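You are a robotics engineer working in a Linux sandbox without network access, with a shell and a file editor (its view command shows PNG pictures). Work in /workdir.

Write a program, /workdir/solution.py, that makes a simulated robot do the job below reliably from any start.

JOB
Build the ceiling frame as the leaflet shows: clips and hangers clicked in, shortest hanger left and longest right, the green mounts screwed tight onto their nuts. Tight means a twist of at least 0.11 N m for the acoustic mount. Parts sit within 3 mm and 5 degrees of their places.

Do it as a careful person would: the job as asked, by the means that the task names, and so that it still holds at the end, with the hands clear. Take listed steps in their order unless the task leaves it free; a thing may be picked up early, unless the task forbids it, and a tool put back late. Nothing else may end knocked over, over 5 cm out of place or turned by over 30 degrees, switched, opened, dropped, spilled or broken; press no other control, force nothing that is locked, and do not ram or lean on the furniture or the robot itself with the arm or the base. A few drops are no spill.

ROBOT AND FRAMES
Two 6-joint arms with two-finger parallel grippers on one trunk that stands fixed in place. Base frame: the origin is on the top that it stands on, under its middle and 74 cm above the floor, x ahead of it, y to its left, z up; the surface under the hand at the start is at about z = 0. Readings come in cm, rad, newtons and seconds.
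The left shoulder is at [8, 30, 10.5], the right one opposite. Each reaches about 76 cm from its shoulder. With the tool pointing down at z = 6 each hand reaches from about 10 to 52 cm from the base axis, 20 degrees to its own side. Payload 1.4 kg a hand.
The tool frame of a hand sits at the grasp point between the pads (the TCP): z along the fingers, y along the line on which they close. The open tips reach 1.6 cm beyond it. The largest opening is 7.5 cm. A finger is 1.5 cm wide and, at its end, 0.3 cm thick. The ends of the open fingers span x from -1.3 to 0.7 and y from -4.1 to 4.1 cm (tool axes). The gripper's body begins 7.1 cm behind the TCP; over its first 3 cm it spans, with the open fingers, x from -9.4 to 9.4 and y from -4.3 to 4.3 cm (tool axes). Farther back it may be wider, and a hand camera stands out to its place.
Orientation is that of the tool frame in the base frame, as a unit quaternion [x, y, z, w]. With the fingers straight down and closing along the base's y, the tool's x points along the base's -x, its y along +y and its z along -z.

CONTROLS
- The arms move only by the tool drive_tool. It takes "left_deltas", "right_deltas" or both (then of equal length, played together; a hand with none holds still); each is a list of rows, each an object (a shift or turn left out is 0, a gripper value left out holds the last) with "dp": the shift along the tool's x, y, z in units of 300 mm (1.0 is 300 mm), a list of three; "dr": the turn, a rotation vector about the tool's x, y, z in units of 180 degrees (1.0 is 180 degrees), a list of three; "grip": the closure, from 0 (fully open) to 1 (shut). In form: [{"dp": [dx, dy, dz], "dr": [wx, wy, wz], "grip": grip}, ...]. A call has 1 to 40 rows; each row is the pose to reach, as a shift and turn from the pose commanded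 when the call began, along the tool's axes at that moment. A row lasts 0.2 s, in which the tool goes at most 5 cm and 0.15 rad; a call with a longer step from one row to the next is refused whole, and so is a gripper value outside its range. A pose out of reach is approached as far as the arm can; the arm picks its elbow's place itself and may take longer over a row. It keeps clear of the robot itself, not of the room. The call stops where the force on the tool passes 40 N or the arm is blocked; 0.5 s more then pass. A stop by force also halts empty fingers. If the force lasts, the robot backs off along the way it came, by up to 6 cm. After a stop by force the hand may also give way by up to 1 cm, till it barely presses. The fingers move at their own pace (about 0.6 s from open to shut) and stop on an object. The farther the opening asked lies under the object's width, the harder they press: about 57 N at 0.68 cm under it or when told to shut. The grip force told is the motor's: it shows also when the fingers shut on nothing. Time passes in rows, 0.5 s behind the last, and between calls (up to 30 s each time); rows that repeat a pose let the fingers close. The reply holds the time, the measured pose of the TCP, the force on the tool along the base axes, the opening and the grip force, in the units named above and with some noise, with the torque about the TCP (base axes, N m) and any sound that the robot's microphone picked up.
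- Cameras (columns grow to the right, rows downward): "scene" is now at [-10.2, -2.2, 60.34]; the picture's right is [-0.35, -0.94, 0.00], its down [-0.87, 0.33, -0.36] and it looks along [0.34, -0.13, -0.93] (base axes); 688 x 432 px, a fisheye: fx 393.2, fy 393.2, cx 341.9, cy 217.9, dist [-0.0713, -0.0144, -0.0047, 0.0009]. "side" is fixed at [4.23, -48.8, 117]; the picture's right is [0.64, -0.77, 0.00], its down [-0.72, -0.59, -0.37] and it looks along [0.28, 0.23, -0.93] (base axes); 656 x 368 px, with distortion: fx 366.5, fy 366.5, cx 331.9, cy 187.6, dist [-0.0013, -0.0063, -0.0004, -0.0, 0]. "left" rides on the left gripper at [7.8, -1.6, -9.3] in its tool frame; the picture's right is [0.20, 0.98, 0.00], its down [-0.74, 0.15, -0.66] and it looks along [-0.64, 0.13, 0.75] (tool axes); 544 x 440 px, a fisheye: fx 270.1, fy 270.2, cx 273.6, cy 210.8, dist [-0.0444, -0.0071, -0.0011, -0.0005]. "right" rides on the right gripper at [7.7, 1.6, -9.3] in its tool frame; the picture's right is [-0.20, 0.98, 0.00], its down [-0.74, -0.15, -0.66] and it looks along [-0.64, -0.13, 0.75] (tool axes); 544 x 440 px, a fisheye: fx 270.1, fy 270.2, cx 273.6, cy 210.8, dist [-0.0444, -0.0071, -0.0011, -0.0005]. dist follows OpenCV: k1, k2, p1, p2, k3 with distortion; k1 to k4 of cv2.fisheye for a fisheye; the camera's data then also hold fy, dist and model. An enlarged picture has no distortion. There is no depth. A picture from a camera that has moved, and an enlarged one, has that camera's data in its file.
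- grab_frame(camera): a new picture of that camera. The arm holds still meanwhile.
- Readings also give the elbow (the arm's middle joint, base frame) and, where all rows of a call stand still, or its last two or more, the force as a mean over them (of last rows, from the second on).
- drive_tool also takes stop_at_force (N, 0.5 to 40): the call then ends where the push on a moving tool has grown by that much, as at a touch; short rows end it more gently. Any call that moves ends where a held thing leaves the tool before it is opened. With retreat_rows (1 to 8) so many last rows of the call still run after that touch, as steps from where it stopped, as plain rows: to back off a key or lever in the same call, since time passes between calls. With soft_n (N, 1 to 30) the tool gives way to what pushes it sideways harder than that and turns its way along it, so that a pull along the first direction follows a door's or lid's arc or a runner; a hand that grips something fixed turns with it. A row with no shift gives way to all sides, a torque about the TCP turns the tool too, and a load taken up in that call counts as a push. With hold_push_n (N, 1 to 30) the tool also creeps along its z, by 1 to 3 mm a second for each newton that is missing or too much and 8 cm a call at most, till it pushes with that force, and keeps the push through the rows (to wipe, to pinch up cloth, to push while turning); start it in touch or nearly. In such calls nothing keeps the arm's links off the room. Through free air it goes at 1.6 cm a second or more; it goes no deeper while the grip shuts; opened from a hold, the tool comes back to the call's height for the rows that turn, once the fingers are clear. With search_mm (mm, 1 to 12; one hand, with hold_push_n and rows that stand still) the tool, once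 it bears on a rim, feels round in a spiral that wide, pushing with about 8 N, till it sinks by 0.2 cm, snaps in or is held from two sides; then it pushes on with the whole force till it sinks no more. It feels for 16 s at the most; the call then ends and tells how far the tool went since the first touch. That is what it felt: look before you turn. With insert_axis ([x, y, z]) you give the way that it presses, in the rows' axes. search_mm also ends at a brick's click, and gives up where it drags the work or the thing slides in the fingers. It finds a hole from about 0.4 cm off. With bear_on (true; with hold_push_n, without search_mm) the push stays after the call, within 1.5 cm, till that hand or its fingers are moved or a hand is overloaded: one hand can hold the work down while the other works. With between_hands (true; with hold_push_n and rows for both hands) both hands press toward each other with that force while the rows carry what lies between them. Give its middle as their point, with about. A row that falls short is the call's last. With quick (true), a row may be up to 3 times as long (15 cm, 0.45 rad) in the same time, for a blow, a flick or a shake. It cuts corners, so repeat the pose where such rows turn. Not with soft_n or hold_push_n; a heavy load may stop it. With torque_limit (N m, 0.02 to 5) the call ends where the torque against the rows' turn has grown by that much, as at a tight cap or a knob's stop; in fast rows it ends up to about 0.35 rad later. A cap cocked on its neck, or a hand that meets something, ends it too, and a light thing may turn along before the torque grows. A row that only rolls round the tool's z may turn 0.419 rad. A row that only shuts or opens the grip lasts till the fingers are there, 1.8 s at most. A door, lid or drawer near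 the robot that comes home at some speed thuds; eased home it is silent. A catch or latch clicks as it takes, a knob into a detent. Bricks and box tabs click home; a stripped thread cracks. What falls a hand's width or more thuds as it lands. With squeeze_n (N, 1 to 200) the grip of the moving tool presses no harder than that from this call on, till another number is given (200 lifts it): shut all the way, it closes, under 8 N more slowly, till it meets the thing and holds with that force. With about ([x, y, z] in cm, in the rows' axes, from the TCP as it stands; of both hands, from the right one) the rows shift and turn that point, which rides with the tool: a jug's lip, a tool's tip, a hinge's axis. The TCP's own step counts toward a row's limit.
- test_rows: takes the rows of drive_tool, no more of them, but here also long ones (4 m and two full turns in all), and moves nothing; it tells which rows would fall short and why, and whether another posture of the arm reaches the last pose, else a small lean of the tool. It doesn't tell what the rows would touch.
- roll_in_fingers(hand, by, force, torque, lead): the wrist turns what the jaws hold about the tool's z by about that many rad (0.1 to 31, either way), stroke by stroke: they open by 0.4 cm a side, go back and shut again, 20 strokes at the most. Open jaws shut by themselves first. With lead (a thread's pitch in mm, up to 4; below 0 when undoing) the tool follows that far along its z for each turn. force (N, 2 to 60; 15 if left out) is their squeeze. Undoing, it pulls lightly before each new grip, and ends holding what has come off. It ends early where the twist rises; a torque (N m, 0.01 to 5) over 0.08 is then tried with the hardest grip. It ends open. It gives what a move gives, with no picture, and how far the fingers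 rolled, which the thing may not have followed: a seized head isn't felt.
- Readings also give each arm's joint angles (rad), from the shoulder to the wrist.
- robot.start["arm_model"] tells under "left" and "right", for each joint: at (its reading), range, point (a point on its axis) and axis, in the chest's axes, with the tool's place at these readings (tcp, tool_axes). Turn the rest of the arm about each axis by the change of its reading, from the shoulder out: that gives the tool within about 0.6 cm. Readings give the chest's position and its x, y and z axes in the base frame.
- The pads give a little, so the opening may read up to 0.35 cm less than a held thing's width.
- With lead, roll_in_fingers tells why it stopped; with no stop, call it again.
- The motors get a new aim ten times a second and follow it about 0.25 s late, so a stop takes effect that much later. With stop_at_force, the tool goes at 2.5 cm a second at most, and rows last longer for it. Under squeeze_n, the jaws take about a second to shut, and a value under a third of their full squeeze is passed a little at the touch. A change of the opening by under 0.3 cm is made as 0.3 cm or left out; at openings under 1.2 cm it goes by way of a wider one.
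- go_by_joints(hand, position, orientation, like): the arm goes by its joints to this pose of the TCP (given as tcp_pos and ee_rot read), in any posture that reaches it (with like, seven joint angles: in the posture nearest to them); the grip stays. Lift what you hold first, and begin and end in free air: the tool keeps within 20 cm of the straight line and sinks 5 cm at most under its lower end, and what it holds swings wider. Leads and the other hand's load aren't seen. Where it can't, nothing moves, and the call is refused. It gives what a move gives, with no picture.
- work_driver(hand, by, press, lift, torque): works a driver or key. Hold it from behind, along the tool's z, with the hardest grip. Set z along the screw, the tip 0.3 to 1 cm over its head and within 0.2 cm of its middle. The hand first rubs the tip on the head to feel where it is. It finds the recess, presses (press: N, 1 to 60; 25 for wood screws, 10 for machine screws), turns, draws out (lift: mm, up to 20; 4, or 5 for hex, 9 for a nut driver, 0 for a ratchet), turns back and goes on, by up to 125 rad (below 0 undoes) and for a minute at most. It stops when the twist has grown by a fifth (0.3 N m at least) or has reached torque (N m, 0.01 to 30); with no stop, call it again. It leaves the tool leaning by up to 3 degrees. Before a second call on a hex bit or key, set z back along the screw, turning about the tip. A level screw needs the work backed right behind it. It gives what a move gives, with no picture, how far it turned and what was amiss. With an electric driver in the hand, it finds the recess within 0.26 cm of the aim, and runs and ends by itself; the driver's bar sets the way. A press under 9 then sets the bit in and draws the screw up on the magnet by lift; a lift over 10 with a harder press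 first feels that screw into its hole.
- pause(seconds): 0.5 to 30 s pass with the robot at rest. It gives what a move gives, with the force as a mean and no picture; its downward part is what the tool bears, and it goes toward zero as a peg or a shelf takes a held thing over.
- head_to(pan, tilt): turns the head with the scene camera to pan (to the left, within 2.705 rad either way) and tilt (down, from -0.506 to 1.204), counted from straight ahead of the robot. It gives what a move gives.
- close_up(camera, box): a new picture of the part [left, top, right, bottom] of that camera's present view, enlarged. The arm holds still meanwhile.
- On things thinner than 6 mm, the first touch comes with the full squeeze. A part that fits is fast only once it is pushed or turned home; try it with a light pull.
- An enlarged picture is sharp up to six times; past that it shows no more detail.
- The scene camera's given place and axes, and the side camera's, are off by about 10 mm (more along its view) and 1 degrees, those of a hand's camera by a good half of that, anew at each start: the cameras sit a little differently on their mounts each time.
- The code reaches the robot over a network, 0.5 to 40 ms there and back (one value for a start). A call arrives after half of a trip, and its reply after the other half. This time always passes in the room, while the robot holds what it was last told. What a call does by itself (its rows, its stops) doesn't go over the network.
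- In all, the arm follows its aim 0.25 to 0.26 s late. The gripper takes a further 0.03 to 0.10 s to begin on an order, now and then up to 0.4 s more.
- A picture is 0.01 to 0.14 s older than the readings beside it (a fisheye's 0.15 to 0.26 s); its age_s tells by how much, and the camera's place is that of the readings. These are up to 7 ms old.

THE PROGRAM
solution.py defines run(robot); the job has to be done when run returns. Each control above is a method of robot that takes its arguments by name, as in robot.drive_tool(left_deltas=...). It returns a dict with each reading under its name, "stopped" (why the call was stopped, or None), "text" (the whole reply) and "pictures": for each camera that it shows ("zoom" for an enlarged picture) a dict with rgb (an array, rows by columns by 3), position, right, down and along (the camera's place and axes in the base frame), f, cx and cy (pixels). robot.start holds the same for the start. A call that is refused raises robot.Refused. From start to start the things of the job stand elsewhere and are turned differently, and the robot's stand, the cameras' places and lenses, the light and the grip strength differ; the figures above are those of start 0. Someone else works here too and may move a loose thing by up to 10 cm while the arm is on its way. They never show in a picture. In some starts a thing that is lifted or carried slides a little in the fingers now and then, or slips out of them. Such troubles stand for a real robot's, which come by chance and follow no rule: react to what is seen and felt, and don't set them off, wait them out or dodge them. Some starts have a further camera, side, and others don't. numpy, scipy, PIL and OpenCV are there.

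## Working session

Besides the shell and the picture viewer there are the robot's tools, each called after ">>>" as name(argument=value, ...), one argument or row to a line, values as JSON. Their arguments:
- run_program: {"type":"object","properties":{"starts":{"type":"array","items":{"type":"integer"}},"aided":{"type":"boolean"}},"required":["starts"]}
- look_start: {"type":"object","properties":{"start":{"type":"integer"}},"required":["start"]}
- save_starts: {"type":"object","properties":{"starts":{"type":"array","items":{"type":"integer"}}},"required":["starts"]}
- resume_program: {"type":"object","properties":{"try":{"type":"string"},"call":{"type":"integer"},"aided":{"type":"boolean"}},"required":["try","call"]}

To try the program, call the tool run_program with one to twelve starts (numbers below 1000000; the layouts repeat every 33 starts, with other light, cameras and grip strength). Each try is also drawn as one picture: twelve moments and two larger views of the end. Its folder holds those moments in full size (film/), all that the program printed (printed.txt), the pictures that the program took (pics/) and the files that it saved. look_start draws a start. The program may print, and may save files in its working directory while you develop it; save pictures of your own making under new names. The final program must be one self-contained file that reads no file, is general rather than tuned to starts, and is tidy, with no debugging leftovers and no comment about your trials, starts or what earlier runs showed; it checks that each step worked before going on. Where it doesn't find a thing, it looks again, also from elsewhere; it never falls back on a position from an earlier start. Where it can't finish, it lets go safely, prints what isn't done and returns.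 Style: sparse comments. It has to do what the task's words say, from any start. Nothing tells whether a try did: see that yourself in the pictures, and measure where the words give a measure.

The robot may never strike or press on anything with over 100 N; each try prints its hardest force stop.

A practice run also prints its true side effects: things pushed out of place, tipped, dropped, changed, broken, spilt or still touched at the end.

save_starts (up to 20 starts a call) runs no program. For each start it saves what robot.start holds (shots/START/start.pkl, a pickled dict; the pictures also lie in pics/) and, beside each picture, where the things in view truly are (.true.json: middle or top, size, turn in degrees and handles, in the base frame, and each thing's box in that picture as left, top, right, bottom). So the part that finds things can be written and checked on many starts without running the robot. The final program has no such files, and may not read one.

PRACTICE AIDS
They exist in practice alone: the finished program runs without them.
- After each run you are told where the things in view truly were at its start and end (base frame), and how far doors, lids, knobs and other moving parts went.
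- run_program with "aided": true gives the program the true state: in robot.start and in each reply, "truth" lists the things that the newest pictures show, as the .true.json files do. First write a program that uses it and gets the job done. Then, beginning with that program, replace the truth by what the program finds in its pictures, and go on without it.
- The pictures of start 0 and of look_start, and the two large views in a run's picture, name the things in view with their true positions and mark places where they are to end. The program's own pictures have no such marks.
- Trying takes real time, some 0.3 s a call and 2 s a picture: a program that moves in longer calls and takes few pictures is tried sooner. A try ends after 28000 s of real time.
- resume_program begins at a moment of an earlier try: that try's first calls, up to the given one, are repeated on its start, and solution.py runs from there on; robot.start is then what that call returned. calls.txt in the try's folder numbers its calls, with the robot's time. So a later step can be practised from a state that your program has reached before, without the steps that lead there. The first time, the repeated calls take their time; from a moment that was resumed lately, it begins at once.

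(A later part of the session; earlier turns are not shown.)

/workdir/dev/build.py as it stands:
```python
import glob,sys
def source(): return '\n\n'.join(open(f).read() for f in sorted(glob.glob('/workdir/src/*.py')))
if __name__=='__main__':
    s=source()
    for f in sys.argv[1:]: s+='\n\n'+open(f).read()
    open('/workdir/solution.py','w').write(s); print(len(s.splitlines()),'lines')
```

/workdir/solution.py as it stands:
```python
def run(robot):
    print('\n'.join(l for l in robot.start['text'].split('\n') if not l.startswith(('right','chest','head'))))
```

View /workdir/out/f575.png

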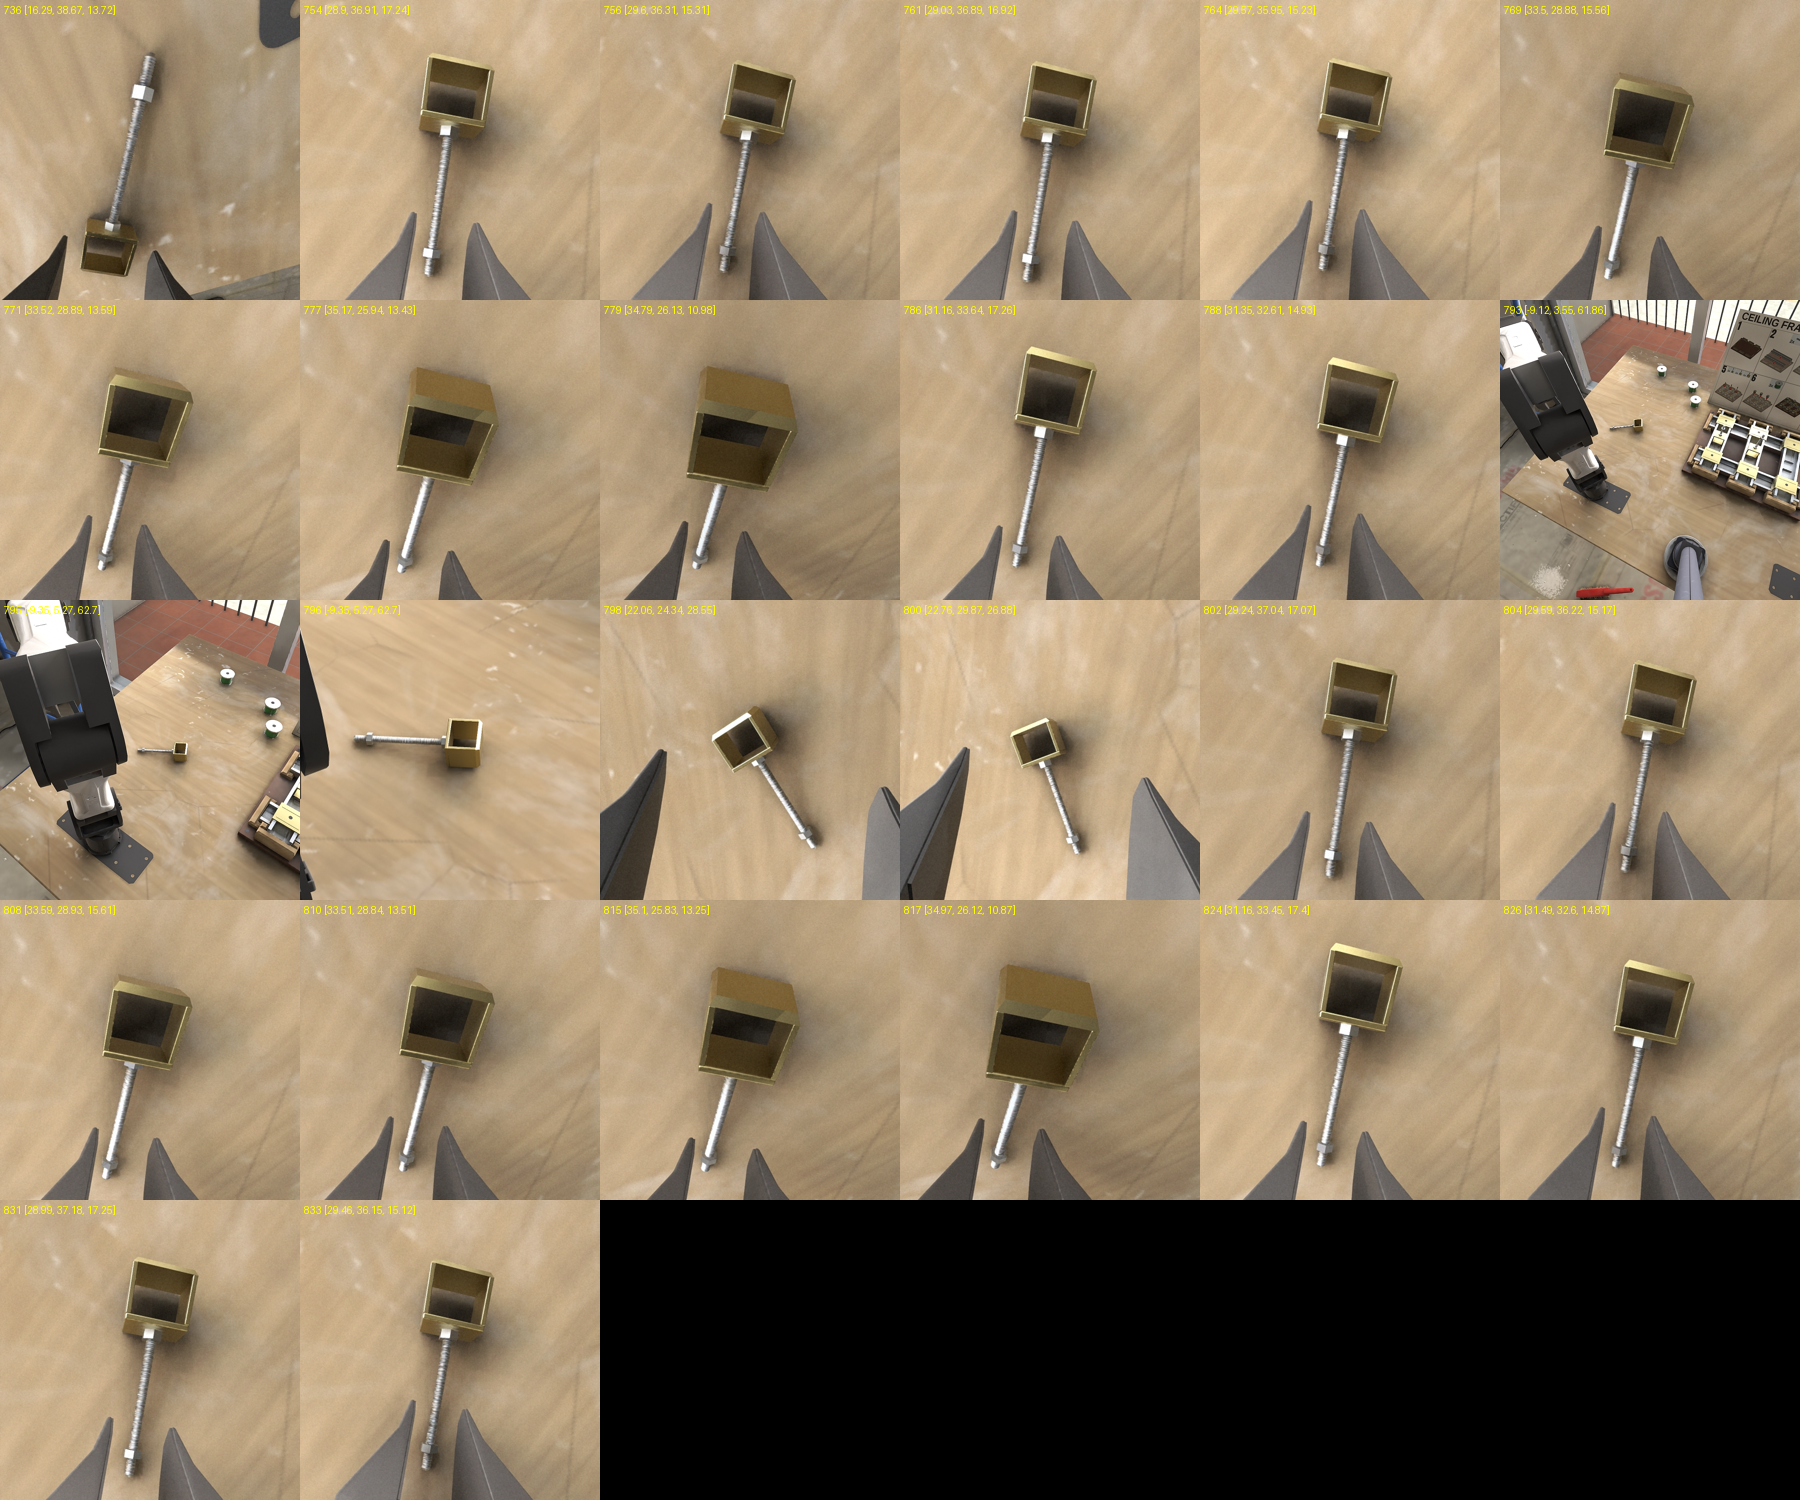

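>>> resume_program(
  try="063_start575",
  call=756,
)

```text
start 575: the program ran to its end; ended at 1068 s after 0 calls; force stops 0; side effects: none; picture: runs/064_start575/film.png
truly, at the start (base frame, cm): long channel middle [31.4, -30.5, 0.9], turned 4.0 degrees; long channel middle [47.7, -38.7, 0.9], turned 177.0 degrees; short channel middle [16.2, 14.5, 0.9], turned -175.0 degrees; short channel middle [34.5, 22.4, 0.9], turned 0.0 degrees; short channel middle [28.3, 30.8, 0.9], turned 3.0 degrees; saddle clip middle [18.2, -47.8, 1.6], turned -111.0 degrees; saddle clip middle [26.4, -52.0, 1.6], turned 93.0 degrees; saddle clip middle [26.3, -42.9, 1.6], turned -3.0 degrees; saddle clip middle [28.3, -63.3, 1.6], turned -11.0 degrees; saddle clip middle [55.0, -50.9, 1.6], turned 103.0 degrees; saddle clip middle [41.0, -61.8, 1.6], turned 8.0 degrees; short hanger middle [35.8, 39.8, 1.3], turned 88.0 degrees; medium hanger middle [33.6, 48.9, 1.3], turned 153.0 degrees; long hanger middle [17.4, 42.6, 1.0], turned -124.0 degrees; acoustic mount middle [50.0, 16.2, 1.5], turned -94.0 degrees; acoustic mount middle [56.9, 19.8, 1.5], turned -29.0 degrees
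truly, at the end (base frame, cm): long channel middle [43.2, -6.9, 2.1], turned 90.0 degrees; long channel middle [28.8, -7.1, 2.1], turned -90.0 degrees; short channel middle [36.0, -17.5, 3.9], turned -180.0 degrees; short channel middle [36.0, 3.5, 3.9], turned 0.0 degrees; short channel middle [35.9, -7.0, 3.9], turned 0.0 degrees; saddle clip middle [28.8, -7.1, 3.5], turned -90.0 degrees; saddle clip middle [43.2, -17.4, 3.5], turned 90.0 degrees; saddle clip middle [28.8, -17.6, 3.5], turned 91.0 degrees; saddle clip middle [28.8, 3.4, 3.5], turned 90.0 degrees; saddle clip middle [43.2, 3.6, 3.5], turned 90.0 degrees; saddle clip middle [43.2, -6.9, 3.5], turned 90.0 degrees; short hanger middle [36.0, 3.5, 7.0], turned -180.0 degrees; medium hanger middle [35.9, -7.0, 8.0], turned 1.0 degrees; long hanger middle [29.5, 33.4, 1.0], turned 119.0 degrees; acoustic mount middle [50.0, 16.2, 1.5], turned -94.0 degrees; acoustic mount middle [56.9, 19.8, 1.5], turned -29.0 degrees
clock: 1067.9
left_tcp_pos: [28.77, 34.38, 1.72]
left_ee_rot: [0.854, -0.519, 0.03, 0.022]
left_wrist_force: [-2.3, 0.8, 7.6]
left_wrist_torque: [0.13, -0.05, 0.06]
left_grip_width: 2.79
left_finger_force: 0.1
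left_joint angles: [-0.435, -0.079, 0.0, 2.36, 0.864, 1.497, 1.613]
left_elbow: [5.91, 30.0, 36.8]
left joints allow a turn about the tool's z of: [4.014, -0.349]
```

```bash
cd /workdir; python3 dev/build.py; cmp solution.py /tmp/solution_clean3.py && echo same; wc -l solution.py src/*.py; cat src/40_arm.py
```

```text
2240 lines
same
  2240 solution.py
   197 src/00_geometry.py
   207 src/10_models.py
   283 src/20_vision.py
    91 src/30_kinematics.py
   302 src/40_arm.py
   319 src/50_table.py
   223 src/60_planning.py
   253 src/70_job.py
   349 src/80_skills.py
  4464 total
# ---------------------------------------------------------------- the robot

class Link:
    """Passes calls on to the robot and keeps its last readings."""

    def __init__(self, robot):
        self.robot = robot
        self.start = self.readings = robot.start
        self.snaps = 0

    def __call__(self, name, **arguments):
        try:
            reply = getattr(self.robot, name)(**arguments)
        except self.robot.Refused as refusal:
            raise Trouble(f'{name} was refused: {refusal}')
        if 'left_tcp_pos' in reply:
            self.readings = reply
        self.snaps += 'snap' in reply['text']
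        return reply

    def picture(self, camera, points, least, most=170):
        """An enlarged picture that takes in points (camera frame), 2 * least to 2 * most pixels wide."""
        lens = self.start['pictures'][camera]
        points = np.array(points, float)
        off = np.linalg.norm(points[:, :2], axis=1, keepdims=True) + 1e-9
        angle = np.arctan2(off, points[:, 2:])
        size = np.array(lens['rgb'].shape[1::-1])
        uv = points[:, :2] / off * lens['f'] * angle * (1 - 0.05 * angle ** 2) + [lens['cx'], lens['cy']]
        shown = ((uv > 0) & (uv < size)).all(1)
        uv = uv[shown] if shown.any() else uv.clip(0, size)
        low, high = uv.min(0), uv.max(0)
        half = int(np.clip((high - low).max() / 2 + 12, least, most))
        u, v = map(int, np.clip((low + high) / 2, half, size - half))
        reply = self('close_up', camera=camera, box=[u - half, v - half, u + half, v + half])
        return View(reply['pictures']['zoom'])


class Look:
    """A picture, with what is known of where its camera was and of what rides in front of it."""

    def __init__(self, view, calibration, reading, riders=()):
        self.view, self.calibration, self.reading = view, calibration, reading
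        self.riders = list(riders)
        self.camera, self.cov = calibration.predict(reading)

    def cover(self, bodies):
        return self.riders + [(shape, inv(self.camera) @ pose, 0.1) for shape, pose in bodies]

    def sees(self, points, bodies=()):
        """Which points are in the picture and not covered."""
        Q = apply(inv(self.camera), points)
        free = (Q[:, 2] > 1) & self.view.inside(self.view.pixels(Q))
        for other, place, slack in self.cover(bodies):
            free[free] = ~other.hides(inv(place)[:3, 3], apply(inv(place), Q[free]), slack)
        return free

    def greenness(self, points, bodies):
        """The share of green in a 3 cm square of the picture round each point."""
        red, green, blue = np.moveaxis(self.view.log, 2, 0)
        Q, seen, share = apply(inv(self.camera), points), self.sees(points, bodies), np.zeros(len(points))
        u, v = self.view.pixels(Q[seen]).astype(int).T
        share[seen] = cv2.blur(np.float32(green - np.maximum(red, blue) > 0.15),
                               (int(3 * self.view.f / Q[:, 2].mean()),) * 2)[v, u]
        return share

    def find(self, shape, pose, doubt, bodies=(), searches=1):
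        prior = inv(self.camera) @ pose
        own = moved(self.cov, inv(prior))
        fit = self.view.locate(shape, prior, doubt + own, self.cover(bodies), searches)
        blame = own @ np.linalg.solve(doubt + own, untwist(inv(prior) @ fit.pose))
        fit.world = self.camera @ fit.pose @ twist(-blame)
        return fit

    def doubt_after(self, fit, doubt):
        own = moved(self.cov, inv(fit.pose))
        return np.linalg.inv(np.linalg.inv(doubt) + np.linalg.solve(np.eye(6) + fit.information @ own, fit.information))

    def learn(self, fit, pose, doubt):
        A = adjoint(inv(fit.pose))
        information = np.linalg.solve(np.eye(6) + fit.information @ doubt, fit.information)
        self.calibration.add(self.reading, pose @ inv(fit.pose), A.T @ information @ A)
        self.camera, self.cov = self.calibration.predict(self.reading)

    def seen(self, fit):
        """The body's pose as this camera's arm has to aim at it."""
        return self.camera @ fit.pose


class Head:
    def __init__(self, link):
        self.link = link
        sigma = np.r_[1, 1, 1.5, np.full(3, DEG), np.full(3, 0.3), np.full(3, 0.2 * DEG)]
        self.calibration = Calibration(lambda v, given: twist(v[6:]) @ given @ twist(v[:6]),
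                                       np.zeros(12), sigma, spread(0.05, 0.05))

    def look_at(self, x, y, half=150):
        tilt = min(1.2, np.arctan2(62, np.hypot(x + 8, y)))
        self.link('head_to', pan=float(np.arctan2(y, x + 8)), tilt=float(tilt))
        view = self.link.picture('scene', [[0, 0, 1]], half, half)
        self.look = Look(view, self.calibration, view.given)
        return self.look

    def zoom(self, points):
        view = self.link.picture('scene', apply(inv(self.look.camera), points), 40)
        return Look(view, self.calibration, view.given)


class Arm:
    def __init__(self, link, name):
        self.link, self.name = link, name
        self.side = 1 if name == 'left' else -1
        self.base = shift(6, 30 * self.side)
        self.mount = inv(self.read_tool()) @ camera_pose(link.start['pictures'][name])
        self.held = self.other = None
        self.ready = False
        self.failed = []
        # base shift and tilt, joint offsets, joint sag per N m, camera shift and turn
        mean = np.r_[0, 0, 0, np.r_[0, -0.6, 0, np.zeros(6), 0, 0.05, 0, 0.5, 1.0, 0] * DEG, np.zeros(6)]
        sigma = np.r_[1.5, 1.5, 0.6, np.r_[0.6, 0.6, 1.5, np.full(6, 2.2), 0.01, 0.06, 0.1, 0.3, 0.5, 0.5] * DEG,
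                      0.45, 0.45, 0.9, np.full(3, 0.5 * DEG)]
        self.calibration = Calibration(self.camera_model, mean, sigma, spread(0.12, 0.25))

    def read(self, what):
        return self.link.readings[f'{self.name}_{what}']

    def read_tool(self):
        T = shift(*self.read('tcp_pos'))
        T[:3, :3] = Rotation.from_quat(self.read('ee_rot')).as_matrix()
        return T

    def q(self):
        return joints(self.base, self.read_tool())

    def frames(self, q, values=None):
        """Where the links truly are at the read angles q."""
        v = self.calibration.values if values is None else values
        return chain(self.base @ twist(v[:6]), q + v[6:12] + v[12:18] * gravity_torques(q))

    def camera_model(self, values, q):
        return self.frames(q, values)[-1] @ self.mount @ twist(values[18:])

    def tool(self):
        return self.frames(self.q())[-1]

    def eye(self):
        """The camera's true pose in the tool frame."""
        return self.mount @ twist(self.calibration.values[18:])

    def solve(self, tool):
        """The read angles at which the tool truly has this pose."""
        v = self.calibration.values
        q = joints(self.base @ twist(v[:6]), tool) - v[6:12]
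        return q - v[12:18] * gravity_torques(q)

    def reluctance(self, tools):
        """A price on tool poses like those in which something has gone wrong."""
        return sum(2.0 * (np.abs(tools - tool) < [0.15, 0.15, 0.15, 1.5]).all((-1, -2)) for tool in self.failed)

    def drive(self, poses, opening=None, origin=None, **options):
        """Plays read poses as rows, counted from origin or else from where the tool is read to be."""
        origin = self.read_tool() if origin is None else origin
        for first in range(0, len(poses), 40):
            steps = untwist(inv(origin) @ poses[first:first + 40])
            rows = [{'dp': (x[:3] / 30).tolist(), 'dr': (x[3:] / np.pi).tolist()} for x in steps]
            if opening is not None:
                rows[0]['grip'] = float(np.clip(1 - opening / 7.5, 0, 1))
            reply = self.link('drive_tool', **{f'{self.name}_deltas': rows}, **options)
            if self.held and self.read('grip_width') < 0.2:
                raise Lost(self.release())
            if reply['stopped']:
                break
            origin = poses[first:first + 40][-1]
        return reply

    def follow(self, path, step=4.0, opening=None, **options):
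        """Moves through read joint angles, step cm a row at most."""
        poses = chain(self.base, between(path, 0.01))[-1]
        distance, angle = gap(poses[:-1], poses[1:])
        run = np.r_[0, np.cumsum(np.maximum(distance / step, angle / min(7.0, 2.5 * step)))]
        marks = np.linspace(0, run[-1], int(run[-1]) + 2)[1:]
        marks = np.r_[marks[:-1], marks[-1] - 0.3 * marks[0], marks[-1]] if run[-1] > 1 else marks
        q = np.stack([np.interp(marks, run, column) for column in between(path, 0.01).T], 1)
        return self.drive(chain(self.base, q)[-1], opening, **options)

    def go(self, tool, step=1.5, opening=None, **options):
        """Goes straight toward a true pose."""
        here, aim = self.read_tool(), chain(self.base, self.solve(tool))[-1]
        distance, angle = gap(here, aim)
        rows = int(max(distance / step, angle / (3 * step))) + 1
        fractions = np.r_[np.arange(1, rows + 1) / rows, 1]
        return self.drive(here @ twist(np.outer(fractions, untwist(inv(here) @ aim))), opening, **options)

    def reach(self, tool, step=1.5, within=0.1):
        """Goes to a true pose and corrects what the soft joints leave; tells whether it got there."""
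        for _ in range(4):
            reply = self.go(tool, step)
            if self.ease() or reply['stopped'] or 'leant on' in reply['text']:
                raise Blocked(f'the {self.name} hand has met something')
            off = np.linalg.norm((self.tool() - tool)[:3, 3] * (1, 1, 0.5))
            if off < within or 'out of reach' in reply['text']:
                break
        return off < within + 0.15

    def trace(self, tools, opening=None, **options):
        """Plays true poses as rows."""
        return self.drive(chain(self.base, self.solve(np.array(tools)))[-1], opening, **options)

    def push(self, q, before, after):
        """Changes the downward force of the tool, which rests at q, by straining the soft joints."""
        frames = chain(self.base, q)
        levers = [T[:3, 'xyz'.index(axis)] @ np.cross(frames[6][:3, 3] - T[:3, 3], (0, 0, -0.01))
                  for T, axis in zip(frames, JOINT_AXES)]
        forces = np.r_[np.linspace(before, after, int(abs(after - before) / 2) + 2), after]
        poses = chain(self.base, q + np.outer(forces, levers / STIFFNESS))[-1]
        return self.drive(poses[1:], origin=poses[0])

    def ease(self):
        """Takes back a push or pull that the tool is left with; tells whether there was one."""
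        force = self.read('wrist_force')[2]
        if abs(force) > 7:
            self.push(self.q(), force, 0)
        return abs(force) > 7

    def feel_down(self, most):
        """Lowers the tool till it no longer follows, and eases off."""
        top, lag = self.read('tcp_pos')[2], 0
        while lag < 0.7 and top - self.read('tcp_pos')[2] < most:
            before = self.read_tool()
            self.drive(np.array([shift(z=-0.3) @ before] * 2))
            sunk = before[2, 3] - self.read('tcp_pos')[2]
            lag = lag + 0.3 - sunk if sunk < 0.15 else 0
        if lag >= 0.7:
            self.drive(np.array([shift(z=lag) @ self.read_tool()] * 2))

    def feel_round(self, goal):
        """Feels for a hole, pushing straight down."""
        self.drive(np.array([self.read_tool()] * 2), hold_push_n=8, search_mm=4, insert_axis=(-goal[2, :3]).tolist())
        self.ease()

    def held_off(self, goal):
        """How far the held part is from where it would be with the tool at goal."""
        return ((self.tool() - goal) @ self.held.in_hand)[:3, 3]

    def release(self):
        part, self.held = self.held, None
        part.pose, part.in_hand = self.tool() @ part.in_hand, None
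        return part

    def grip(self, opening, **options):
        self.drive(np.array([self.read_tool()] * 2), opening, **options)
        return self.read('grip_width')

    def look(self, points, least=100):
        """A picture of points, given as the arm would aim at them."""
        view = self.link.picture(self.name, apply(inv(self.tool() @ self.eye()), points), least, 200)
        riders = [(finger_shape(self.read('grip_width')), inv(self.eye()), 0.08),
                  (Shape([box(-9.4, 1, -6, 6, -9, -6.3)]), inv(self.eye()), 0)]
        return Look(view, self.calibration, joints(self.base, view.given @ inv(self.mount)), riders)

    def has_in_view(self, part):
        camera = self.tool() @ self.eye()
        x, y, z = apply(inv(camera), part.corners()).T
        sight = camera[:3, 3] - part.middle()
        steep = np.linalg.norm(sight) < 1.5 * sight[2]
        return steep and ((np.abs(x) < 0.9 * z) & (y > -0.8 * z) & (y < 0.15 * z)).all()

    def find_fingers(self, earlier):
        """Measures the camera's place on the hand; it counts once two pictures agree."""
        view = self.link.picture(self.name, apply(inv(self.mount), [(0, 4, 2), (0, -4, 2), (0, 0, -2)]), 110)
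        prior = spread((0.45, 0.45, 0.9), 0.5)
        fit = view.locate(finger_shape(self.read('grip_width')), inv(self.mount), moved(prior, self.mount), (), 4)
        if fit.score > 0.3:
            for other in earlier:
                if gap(fit.pose, other)[0] < 0.08:
                    A = adjoint(inv(fit.pose))
                    mean = (untwist(inv(fit.pose @ self.mount)) + untwist(inv(other @ self.mount))) / 2
                    self.calibration.fix(slice(18, 24), mean, np.linalg.inv(prior) + A.T @ fit.information @ A)
                    return True
            earlier.append(fit.pose)
        return False

    def balls(self, q, opening, held=None):
        """Middles and radii of balls that fill the arm from its elbow on, and what it holds."""
        frames = self.frames(q)
        hand = hand_balls(opening, self.side)
        if held:
            hand = np.vstack([hand, held.balls_in_hand()])
        middles = [apply(frames[2], np.linspace(0, LINKS[2][:3, 3], 5)), apply(frames[4], [(0, 0, 0), (-6, 0, 0)]),
                   apply(frames[-1], hand[:, :3])]
        return np.concatenate(middles, -2), np.r_[np.full(6, 4.5), 3.8, hand[:, 3]]

    def silhouette(self):
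        frames = self.frames(self.q())
        solids = Shape([cylinder(6, 0, 16, 8)]).placed(self.base)
        for i, length in ((1, 26.4), (2, 25.2), (3, 7.4), (5, 17)):
            solids += Shape([cylinder(5.5, -4, length + 2, 8)]).placed(frames[i])
        return Shape(solids + Shape([box(0, 10, -3.5, 3.5, -14, -8)]).placed(frames[6]))


def between(path, step):
    pieces = [np.linspace(a, b, int(np.abs(b - a).max() / step) + 2)[1:] for a, b in zip(path[:-1], path[1:])]
    return np.vstack([path[0]] + pieces)
```

```bash
cd /workdir; cat src/80_skills.py
```

```text
# ---------------------------------------------------------------- handling

PATIENCE = 36
TIGHT = 0.5  # N m as read; well over what is asked plus the wrist's own friction

# Ways in for a part's lower end: outward, up, tilt in degrees
CLIP_WAY = [(0.35, 3.6, 6), (0.35, 3.5, 12), (0.35, 3.0, 12), (0.35, 2.6, 12), (0.35, 2.35, 12), (0, 2.35, 12),
            (-0.3, 2.35, 12), (-0.6, 2.35, 12), (-0.6, 2.35, 12), (-0.6, 2.25, 8), (-0.6, 2.1, 4),
            (-0.6, 1.9, 0), (-0.5, 1.5, 0), (-0.2, 1.1, 0), (0, 0.7, 0), (0, 0.4, 0)]
CHANNEL_WAY = [(-0.3, 1.7, 2), (-0.5, 1.6, 4), (-0.5, 1.6, 4), (-0.5, 1.2, 4), (-0.5, 0.8, 4), (-0.5, 0.45, 4),
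               (-0.5, 0.45, 4), (-0.1, 0.45, 4), (0.3, 0.45, 4), (0.75, 0.45, 4), (0.75, 0.45, 4), (0.75, 0.45, 2.6),
               (0.75, 0.4, 1.3), (0.75, 0.3, 0), (0.75, 0.3, 0), (0.35, 0.3, 0), (0, 0.3, 0)]


class Builder(Worker):
    def __init__(self, robot):
        super().__init__(robot)
        self.patience, self.lost = PATIENCE, {}

    def sight(self, arm, part):
        """Finds a loose part with the hand camera; returns its pose as the arm has to aim at it."""
        look, bodies = arm.look(part.corners(), 70), self.table.bodies(but=part)
        slides = np.linspace(-10, 10, 9) if part.kind in CHANNELS else ()
        fits = [look.find(part.kind.shape, part.pose @ shift(x), part.doubt(far, 7 * far), bodies, searches)
                for x, far, searches in [(0, 0.4, 1), (0, 1.1, 3)] + [(x, 1.1, 1) for x in slides]]
        fit = max(fits, key=lambda fit: fit.score + 0.03 * (fit is fits[0]) + 0.01 * fit.proof * (len(slides) > 0))
        if fit.score < 0.31 or fit.score * fit.count < 18 or fit.proof < (-4 if len(slides) else -18):
            raise Lost(part)
        part.lay(fit.world)
        part.vague = False
        return look.seen(fit)

    def look_at_held(self, arm, points=()):
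        """Measures how the part sits in the fingers, in a picture that also takes in points."""
        part = arm.held
        look = arm.look(np.vstack([part.corners(arm.tool() @ part.in_hand), *points]), 70)
        fits, doubt = [], spread((0.25, 0.06, 0.25), (0.4 if part.kind in CHANNELS else 1.5, 3, 1.5))
        for widening in (1, 12):
            fits.append(look.view.locate(part.kind.shape, inv(arm.eye()) @ part.in_hand,
                                         moved(doubt * widening, inv(part.in_hand)), look.riders, 2 + widening // 4))
            if fits[0].score > 0.48:
                break
        fit = fits[-1] if fits[-1].score > fits[0].score + 0.04 else fits[0]
        if fit.score < 0.33:
            part.grasp = Grasp(part.grasp.pose, part.grasp.width, False, 2)
            raise Trouble(f'the {part.kind.name} is not seen in the fingers')
        part.in_hand = arm.eye() @ fit.pose
        look.riders.append((part.kind.shape, fit.pose, 0.1))
        return look

    def pick(self, arm, part, grasp):
        kind, tool = part.kind, part.pose @ grasp.pose
        part.misses += 1
        opening = opening_for(arm, [tool, tool @ shift(z=-1), tool @ BACK], grasp.width, self.table.obstacles([part]))
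        opening = opening or grasp.width + 1.1
        self.travel(arm, arm.solve(tool @ BACK), opening)
        for back in (2, 0):
            seen = self.sight(arm, part)
            if np.greater(gap(tool, part.pose @ grasp.pose), (1.0, 8)).any():
                return
            there = arm.reach(seen @ grasp.pose @ shift(z=-back), step=0.7, within=0.15 + back / 10)
        if not there:
            raise Trouble(f'the fingers do not get to the {kind.name}')
        tool = arm.tool()
        width = arm.grip(0, squeeze_n=200)
        if width < 0.3 or abs(width - grasp.width + 0.1) > (1.5 if grasp.rough else 0.35):
            arm.grip(opening)
            raise Lost(part)
        part.in_hand, part.grasp, part.width, part.misses, arm.held = inv(tool) @ seen, grasp, width, 0, part
        part.in_hand[1, 3] -= apply(part.in_hand, [grasp.pose[:3, 3]])[0, 1]
        if part.rest is None:
            self.weigh(arm)
        self.withdraw(arm)
        if not grasp.rough:
            self.look_at_held(arm)

    def weigh(self, arm):
        """Lifts a little, and lets go again if the frame hangs on what is held."""
        tool, name = arm.tool(), arm.held.kind.name
        arm.go(shift(z=2) @ tool, step=0.5)
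        if arm.read('wrist_force')[2] < -4.5:
            arm.go(tool, step=0.5)
            self.let_go(arm, 1.2)
            raise Trouble(f'the {name} is caught on something')

    def let_go(self, arm, more):
        part = arm.release()
        arm.grip(min(part.width + more, 7.5))
        part.vague = True
        self.withdraw(arm)

    def put_down(self, arm, pose, rest):
        part = arm.held
        self.travel(arm, arm.solve(shift(z=2) @ pose @ inv(part.in_hand) @ shift(z=-1)))
        if not part.grasp.rough:
            self.look_at_held(arm)
        goal = pose @ inv(part.in_hand)
        arm.reach(shift(z=1.2) @ goal, within=0.5)
        arm.go(shift(z=0.6) @ goal, step=0.4)
        arm.feel_down(2.2)
        part.rest, part.lost = rest, rest is None
        self.let_go(arm, 2.2)
        part.lay(part.pose)

    def find_frame(self, look):
        fit = look.find(self.table.frame, self.table.jig, FIXED, (), 2)
        if fit.score < 0.3 and fit.count > 60:
            raise Trouble('the jig is not seen from the hand')
        look.learn(fit, self.table.jig, FIXED)
        return fit.pose

    def aim(self, arm, place):
        """The tool pose, as the arm has to aim, that has the held part at its place in the jig."""
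        part, table = arm.held, self.table
        look = self.look_at_held(arm, [part.corners(table.jig @ place)])
        frame = self.find_frame(look)
        if part.kind is MOUNT:
            hanger = min(table.fitted, key=lambda other: gap(other.place, place)[0] + 99 * (other.kind not in HANGERS))
            doubt = spread((0.15, 0.08, 0.04), 0.5)
            fit = look.view.locate(hanger.kind.shape, frame @ hanger.place, doubt, look.riders)
            frame = fit.pose @ inv(hanger.place) if fit.score > 0.4 else frame
        goal = look.camera @ frame @ place @ inv(part.in_hand)
        if not np.isfinite(effort(arm, goal)):
            raise Trouble(f'the {part.kind.name} cannot be fitted as it is held')
        return goal

    def line_up(self, arm, place):
        """Brings the held part to just over its place; returns the tool pose that has it home."""
        part, entry = arm.held, arm.held.kind.entry
        self.travel(arm, arm.solve(shift(z=entry + 1.5) @ self.table.jig @ place @ inv(part.in_hand)))
        goal = self.aim(arm, place)
        for _ in range(4):
            arm.reach(shift(z=entry + 0.5) @ goal, step=0.7, within=0.07)
            goal = self.aim(arm, place)
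            if np.hypot(*arm.held_off(goal)[:2]) < 0.15 and gap(arm.tool(), goal)[1] < 1.5:
                break
        return goal

    def hook_in(self, arm, goal, end, way):
        """Tilts the held part, lays its lower end against what it fits to, and rights it there."""
        held = arm.held.in_hand
        ways = [np.array([goal @ held @ shift(s * (end + out), 0, up) @ turn('y', s * tilt * DEG)
                          @ shift(-s * end) @ inv(held) for out, up, tilt in way]) for s in SIDES]
        arm.trace(max(ways, key=lambda tools: min(room_in_joints(arm.solve(tools)).min(), 0.1)
                      + 0.01 * self.random.random()))

    def press_home(self, arm, snaps):
        """Pushes harder and harder till one more snap is heard."""
        q, force = arm.q(), 0
        while self.link.snaps == snaps and force < 42:
            force += 6
            if arm.push(q, force - 6, force)['stopped']:
                break
        else:
            arm.push(q, force, 0)
        if self.link.snaps == snaps:
            raise Trouble(f'the {arm.held.kind.name} does not click in')

    def inspect(self, arm, part, place):
        """Checks that a part lies at its place; where it does not, notes how it lies."""
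        table, home = self.table, self.table.jig @ place
        look = arm.look(part.corners(home), 90)
        riders = list(look.riders)
        look.riders.append((part.kind.shape, inv(look.camera) @ home, 0.1))
        frame = self.find_frame(look)
        fit = look.view.locate(part.kind.shape, frame @ place, spread(0.3, 2), riders + [(table.frame, frame, 0)], 3)
        if fit.score < 0.33:
            raise Lost(part)
        part.pose = table.jig @ inv(frame) @ fit.pose
        ends = [(s * part.kind.shape.high[0], 0, 1) for s in SIDES]
        if np.abs(apply(inv(home) @ part.pose, ends) - ends)[:, 1:].max() > 0.55:
            raise Trouble(f'the {part.kind.name} does not lie in its place')

    def seat(self, arm, turned):
        """Lowers the held part into its place and clicks it in if it clicks."""
        kind, snaps = arm.held.kind, self.link.snaps
        goal = self.line_up(arm, turned)
        if kind is CLIP:
            self.hook_in(arm, goal, 2.45, CLIP_WAY)
        elif kind in CHANNELS:
            self.hook_in(arm, goal, kind.shape.high[0], CHANNEL_WAY)
        else:
            arm.go(shift(z=1.1 if kind is MOUNT else 0.6) @ goal, step=0.3)
        arm.feel_down(2.0)
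        high = (arm.tool() - goal)[2, 3]
        if kind is MOUNT:
            if high > 0.7:
                arm.feel_round(goal)
            seated = np.linalg.norm(arm.held_off(self.aim(arm, turned))) < 0.9
        else:
            seated = high < 0.45 or self.link.snaps > snaps
        if not seated:
            raise Trouble(f'the {kind.name} does not go in')
        if kind is CLIP or kind in HANGERS:
            self.press_home(arm, snaps)

    def fit(self, arm, pose, place):
        """Puts the held part into a place, which it is to fill in this pose."""
        part, turned = arm.held, inv(self.table.jig) @ pose
        try:
            self.seat(arm, turned)
        except Trouble as trouble:
            if part.kind is MOUNT and isinstance(trouble, Blocked):
                part.tried += [other for _, other in STEPS[-1] if other[2, 3] <= place[2, 3]]
            if arm.held:
                self.withdraw(arm)
            raise
        part.rest = None
        self.let_go(arm, 1.0)
        if part.kind in CHANNELS:
            self.inspect(arm, part, turned)
        self.table.fit_in(part, place)

    def find_on_rod(self, arm, part):
        """The axis of a mount as the arm has to aim at it, and the mount's height over its nut."""
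        look = arm.look(part.corners(), 110)
        seat = self.find_frame(look) @ part.place
        fit = look.view.locate(MOUNT.shape, seat @ shift(z=0.2), spread(0.15, (0.3, 0.3, 0.01)), look.riders)
        if fit.score < 0.35:
            self.table.take_out(part, wrong_rod=False)
            raise Lost(part)
        return shift(*look.seen(fit)[:3, 3]), (inv(seat) @ fit.pose)[2, 3]

    def tighten(self, arm, axis):
        """Turns on in small steps; tells whether the twist got high enough."""
        for _ in range(20):
            arm.trace([axis @ turn('z', -1.5 * DEG) @ inv(axis) @ arm.tool()] * 4)
            if arm.read('wrist_torque')[2] > TIGHT:
                return True
        return False

    def screw_down(self, part):
        """Turns a mount down its rod, stroke by stroke, till it is tight or is found not to be on the thread."""
        table = self.table
        tools, arm = max(((turning_range(arm, part.pose, table.obstacles([part])), arm) for arm in self.arms),
                         key=lambda pair: len(pair[0]))
        if len(tools) < 6:
            raise Trouble('there is no room to turn the mount')
        self.prepare(arm)
        self.travel(arm, arm.solve(shift(z=1.5) @ tools[0] @ shift(z=-1.5)), 5.6)
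        axis, height = self.find_on_rod(arm, part)
        shorter = any(place[2, 3] < part.place[2, 3] for _, place in table.undone())
        if height < 0.24 and shorter and not part.turned and not any(place is part.place for place in part.tried):
            return table.take_out(part)
        tools = shift(*(axis - part.pose)[:3, 3] - (0, 0, 0.15)) @ tools
        arm.reach(tools[0], step=0.7, within=0.2)
        stiff, stiff_strokes = False, 0
        while not part.fast and part.turned < 7 * 360 and stiff_strokes < 8:
            if abs(arm.grip(0, squeeze_n=40 if stiff else 16) - 3.7) > 0.3:
                break
            if stiff:
                part.fast, stiff = self.tighten(arm, axis), False
                stiff_strokes += 1
            else:
                stiff = bool(arm.trace([*tools[1:], tools[-1]], torque_limit=0.15)['stopped'])
            at = gap(tools, arm.tool())[1].argmin()
            part.turned += 6 * at + 1
            arm.grip(4.9)
            if not part.fast:
                arm.trace([*tools[at::-1], tools[0]])
        arm.grip(5.6, squeeze_n=200)
        self.withdraw(arm)
        if not part.fast:
            if part.turned >= 7 * 360:
                table.take_out(part)
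            raise Trouble('the mount does not get tight')

    def prepare(self, arm):
        """Clears the way for an arm and calibrates it; tells whether plans made for it before still hold."""
        ready = arm.ready
        self.park(arm.other)
        self.calibrate(arm)
        return ready

    def recount(self, kind):
        """Looks anew at the parts like one that is lacking, and then for it."""
        self.patience -= PATIENCE // 3
        for part in self.table.loose:
            part.vague |= part.kind in kind.family
        self.confirm()
        self.survey(self.lost.get(kind))

    def advance(self):
        """Does the next thing that the frame needs."""
        table = self.table
        for part in table.loose:
            if part.lost or part.misses > 4:
                table.loose.remove(part)
                self.lost[part.kind], part.misses = part, 0
                return self.survey(part)
        for part in table.fitted:
            if not part.fast:
                return self.screw_down(part)
        kind = table.undone()[0][0]
        holder = next((arm for arm in self.arms if arm.held), None)
        parts = [holder.held] if holder else [part for part in table.loose if part.kind is kind]
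        if not parts:
            return self.recount(kind)
        parts = [part for part in parts if part.rest is None] or parts
        hop = next_hop(table, self.arms, parts, self.random)
        if hop is None and holder:
            return self.put_down(holder, *spot_aside(table, holder, self.random))
        hop = hop or snatch(table, self.arms, parts[0], self.random)
        if hop is None:
            parts[0].lost = True
            self.patience -= PATIENCE // 6
            raise Trouble(f'no way is found to take the {kind.name}')
        self.watch(hop.part)
        try:
            if hop.place is not None and holder:
                self.fit(holder, hop.pose, hop.place)
            elif holder:
                self.put_down(holder, hop.pose, hop.rest)
            elif self.prepare(hop.arm):
                self.pick(hop.arm, hop.part, hop.grasp)
        except Trouble:
            hop.arm.failed.append((hop.pose if holder else hop.part.pose) @ hop.grasp.pose)
            raise

    def finish(self):
        """Sets down what is still held and takes the hands clear."""
        for arm in self.arms:
            for _ in range(6):
                if arm.held:
                    attempt(self.put_down, arm, *spot_aside(self.table, arm, self.random))
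            attempt(self.park, arm)

    def build(self):
        self.find_jig()
        attempt(self.survey)
        while (left := len(self.table.undone())) and self.patience > 0:
            attempt(self.advance)
            self.patience = PATIENCE if len(self.table.undone()) < left else self.patience - 1
        self.finish()


def attempt(action, *arguments):
    """Goes on after a step that has failed, or whose picture or pose could not be worked with."""
    try:
        action(*arguments)
    except (Trouble, ValueError, IndexError, cv2.error) as trouble:
        print('Setback:', trouble)


def run(robot):
    builder = Builder(robot)
    attempt(builder.build)
    undone = [kind.name for kind, _ in builder.table.undone()]
    print('Not done: ' + ', '.join(undone) if undone else 'The ceiling frame is built.')
```

```bash
cd /workdir; cmp solution.py /tmp/solution_clean3.py && echo same; ls runs/063_start560; cat runs/063_start560/printed.txt | head -40; sed -n 440,500p runs/063_start560/calls.txt | cut -c1-220
```

```text
same
calls.txt
film
film.png
pics
printed.txt
solution.py
Setback: the long channel does not go in
Setback: the clip is gone
Not done: clip, short hanger, medium hanger, long hanger, mount, mount, mount
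440 598.4 s drive_tool
441 599.5 s head_to
442 599.5 s close_up
443 601.9 s drive_tool
444 602.0 s close_up
445 604.0 s drive_tool
446 604.0 s close_up
447 605.9 s drive_tool
448 607.0 s drive_tool
449 608.7 s drive_tool
450 608.8 s close_up
451 612.3 s drive_tool
452 612.3 s close_up
453 614.3 s drive_tool
454 615.2 s drive_tool
455 616.2 s drive_tool
456 617.1 s drive_tool
457 617.1 s close_up
458 618.7 s drive_tool
459 618.7 s close_up
460 620.2 s drive_tool
461 621.1 s drive_tool
462 622.0 s drive_tool
463 623.0 s drive_tool
464 623.0 s close_up
465 627.4 s drive_tool
466 628.3 s drive_tool
467 629.2 s drive_tool
468 630.2 s drive_tool
469 631.1 s drive_tool
470 632.0 s drive_tool
471 633.6 s drive_tool
472 635.1 s drive_tool
473 636.6 s drive_tool
474 638.2 s drive_tool
475 641.5 s drive_tool
476 642.6 s drive_tool
477 644.4 s drive_tool
478 648.6 s drive_tool
479 649.7 s head_to
480 649.7 s close_up
481 652.7 s drive_tool
482 652.7 s close_up
483 654.7 s drive_tool
484 654.8 s close_up
485 656.7 s drive_tool
486 657.6 s drive_tool
487 659.2 s drive_tool
488 660.8 s drive_tool
489 660.8 s close_up
490 669.5 s drive_tool
491 674.9 s drive_tool
492 675.9 s head_to
493 675.9 s close_up
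494 677.7 s head_to
495 677.7 s close_up
496 677.8 s close_up
497 680.5 s drive_tool
498 680.5 s close_up
499 682.5 s drive_tool
500 682.5 s close_up
```

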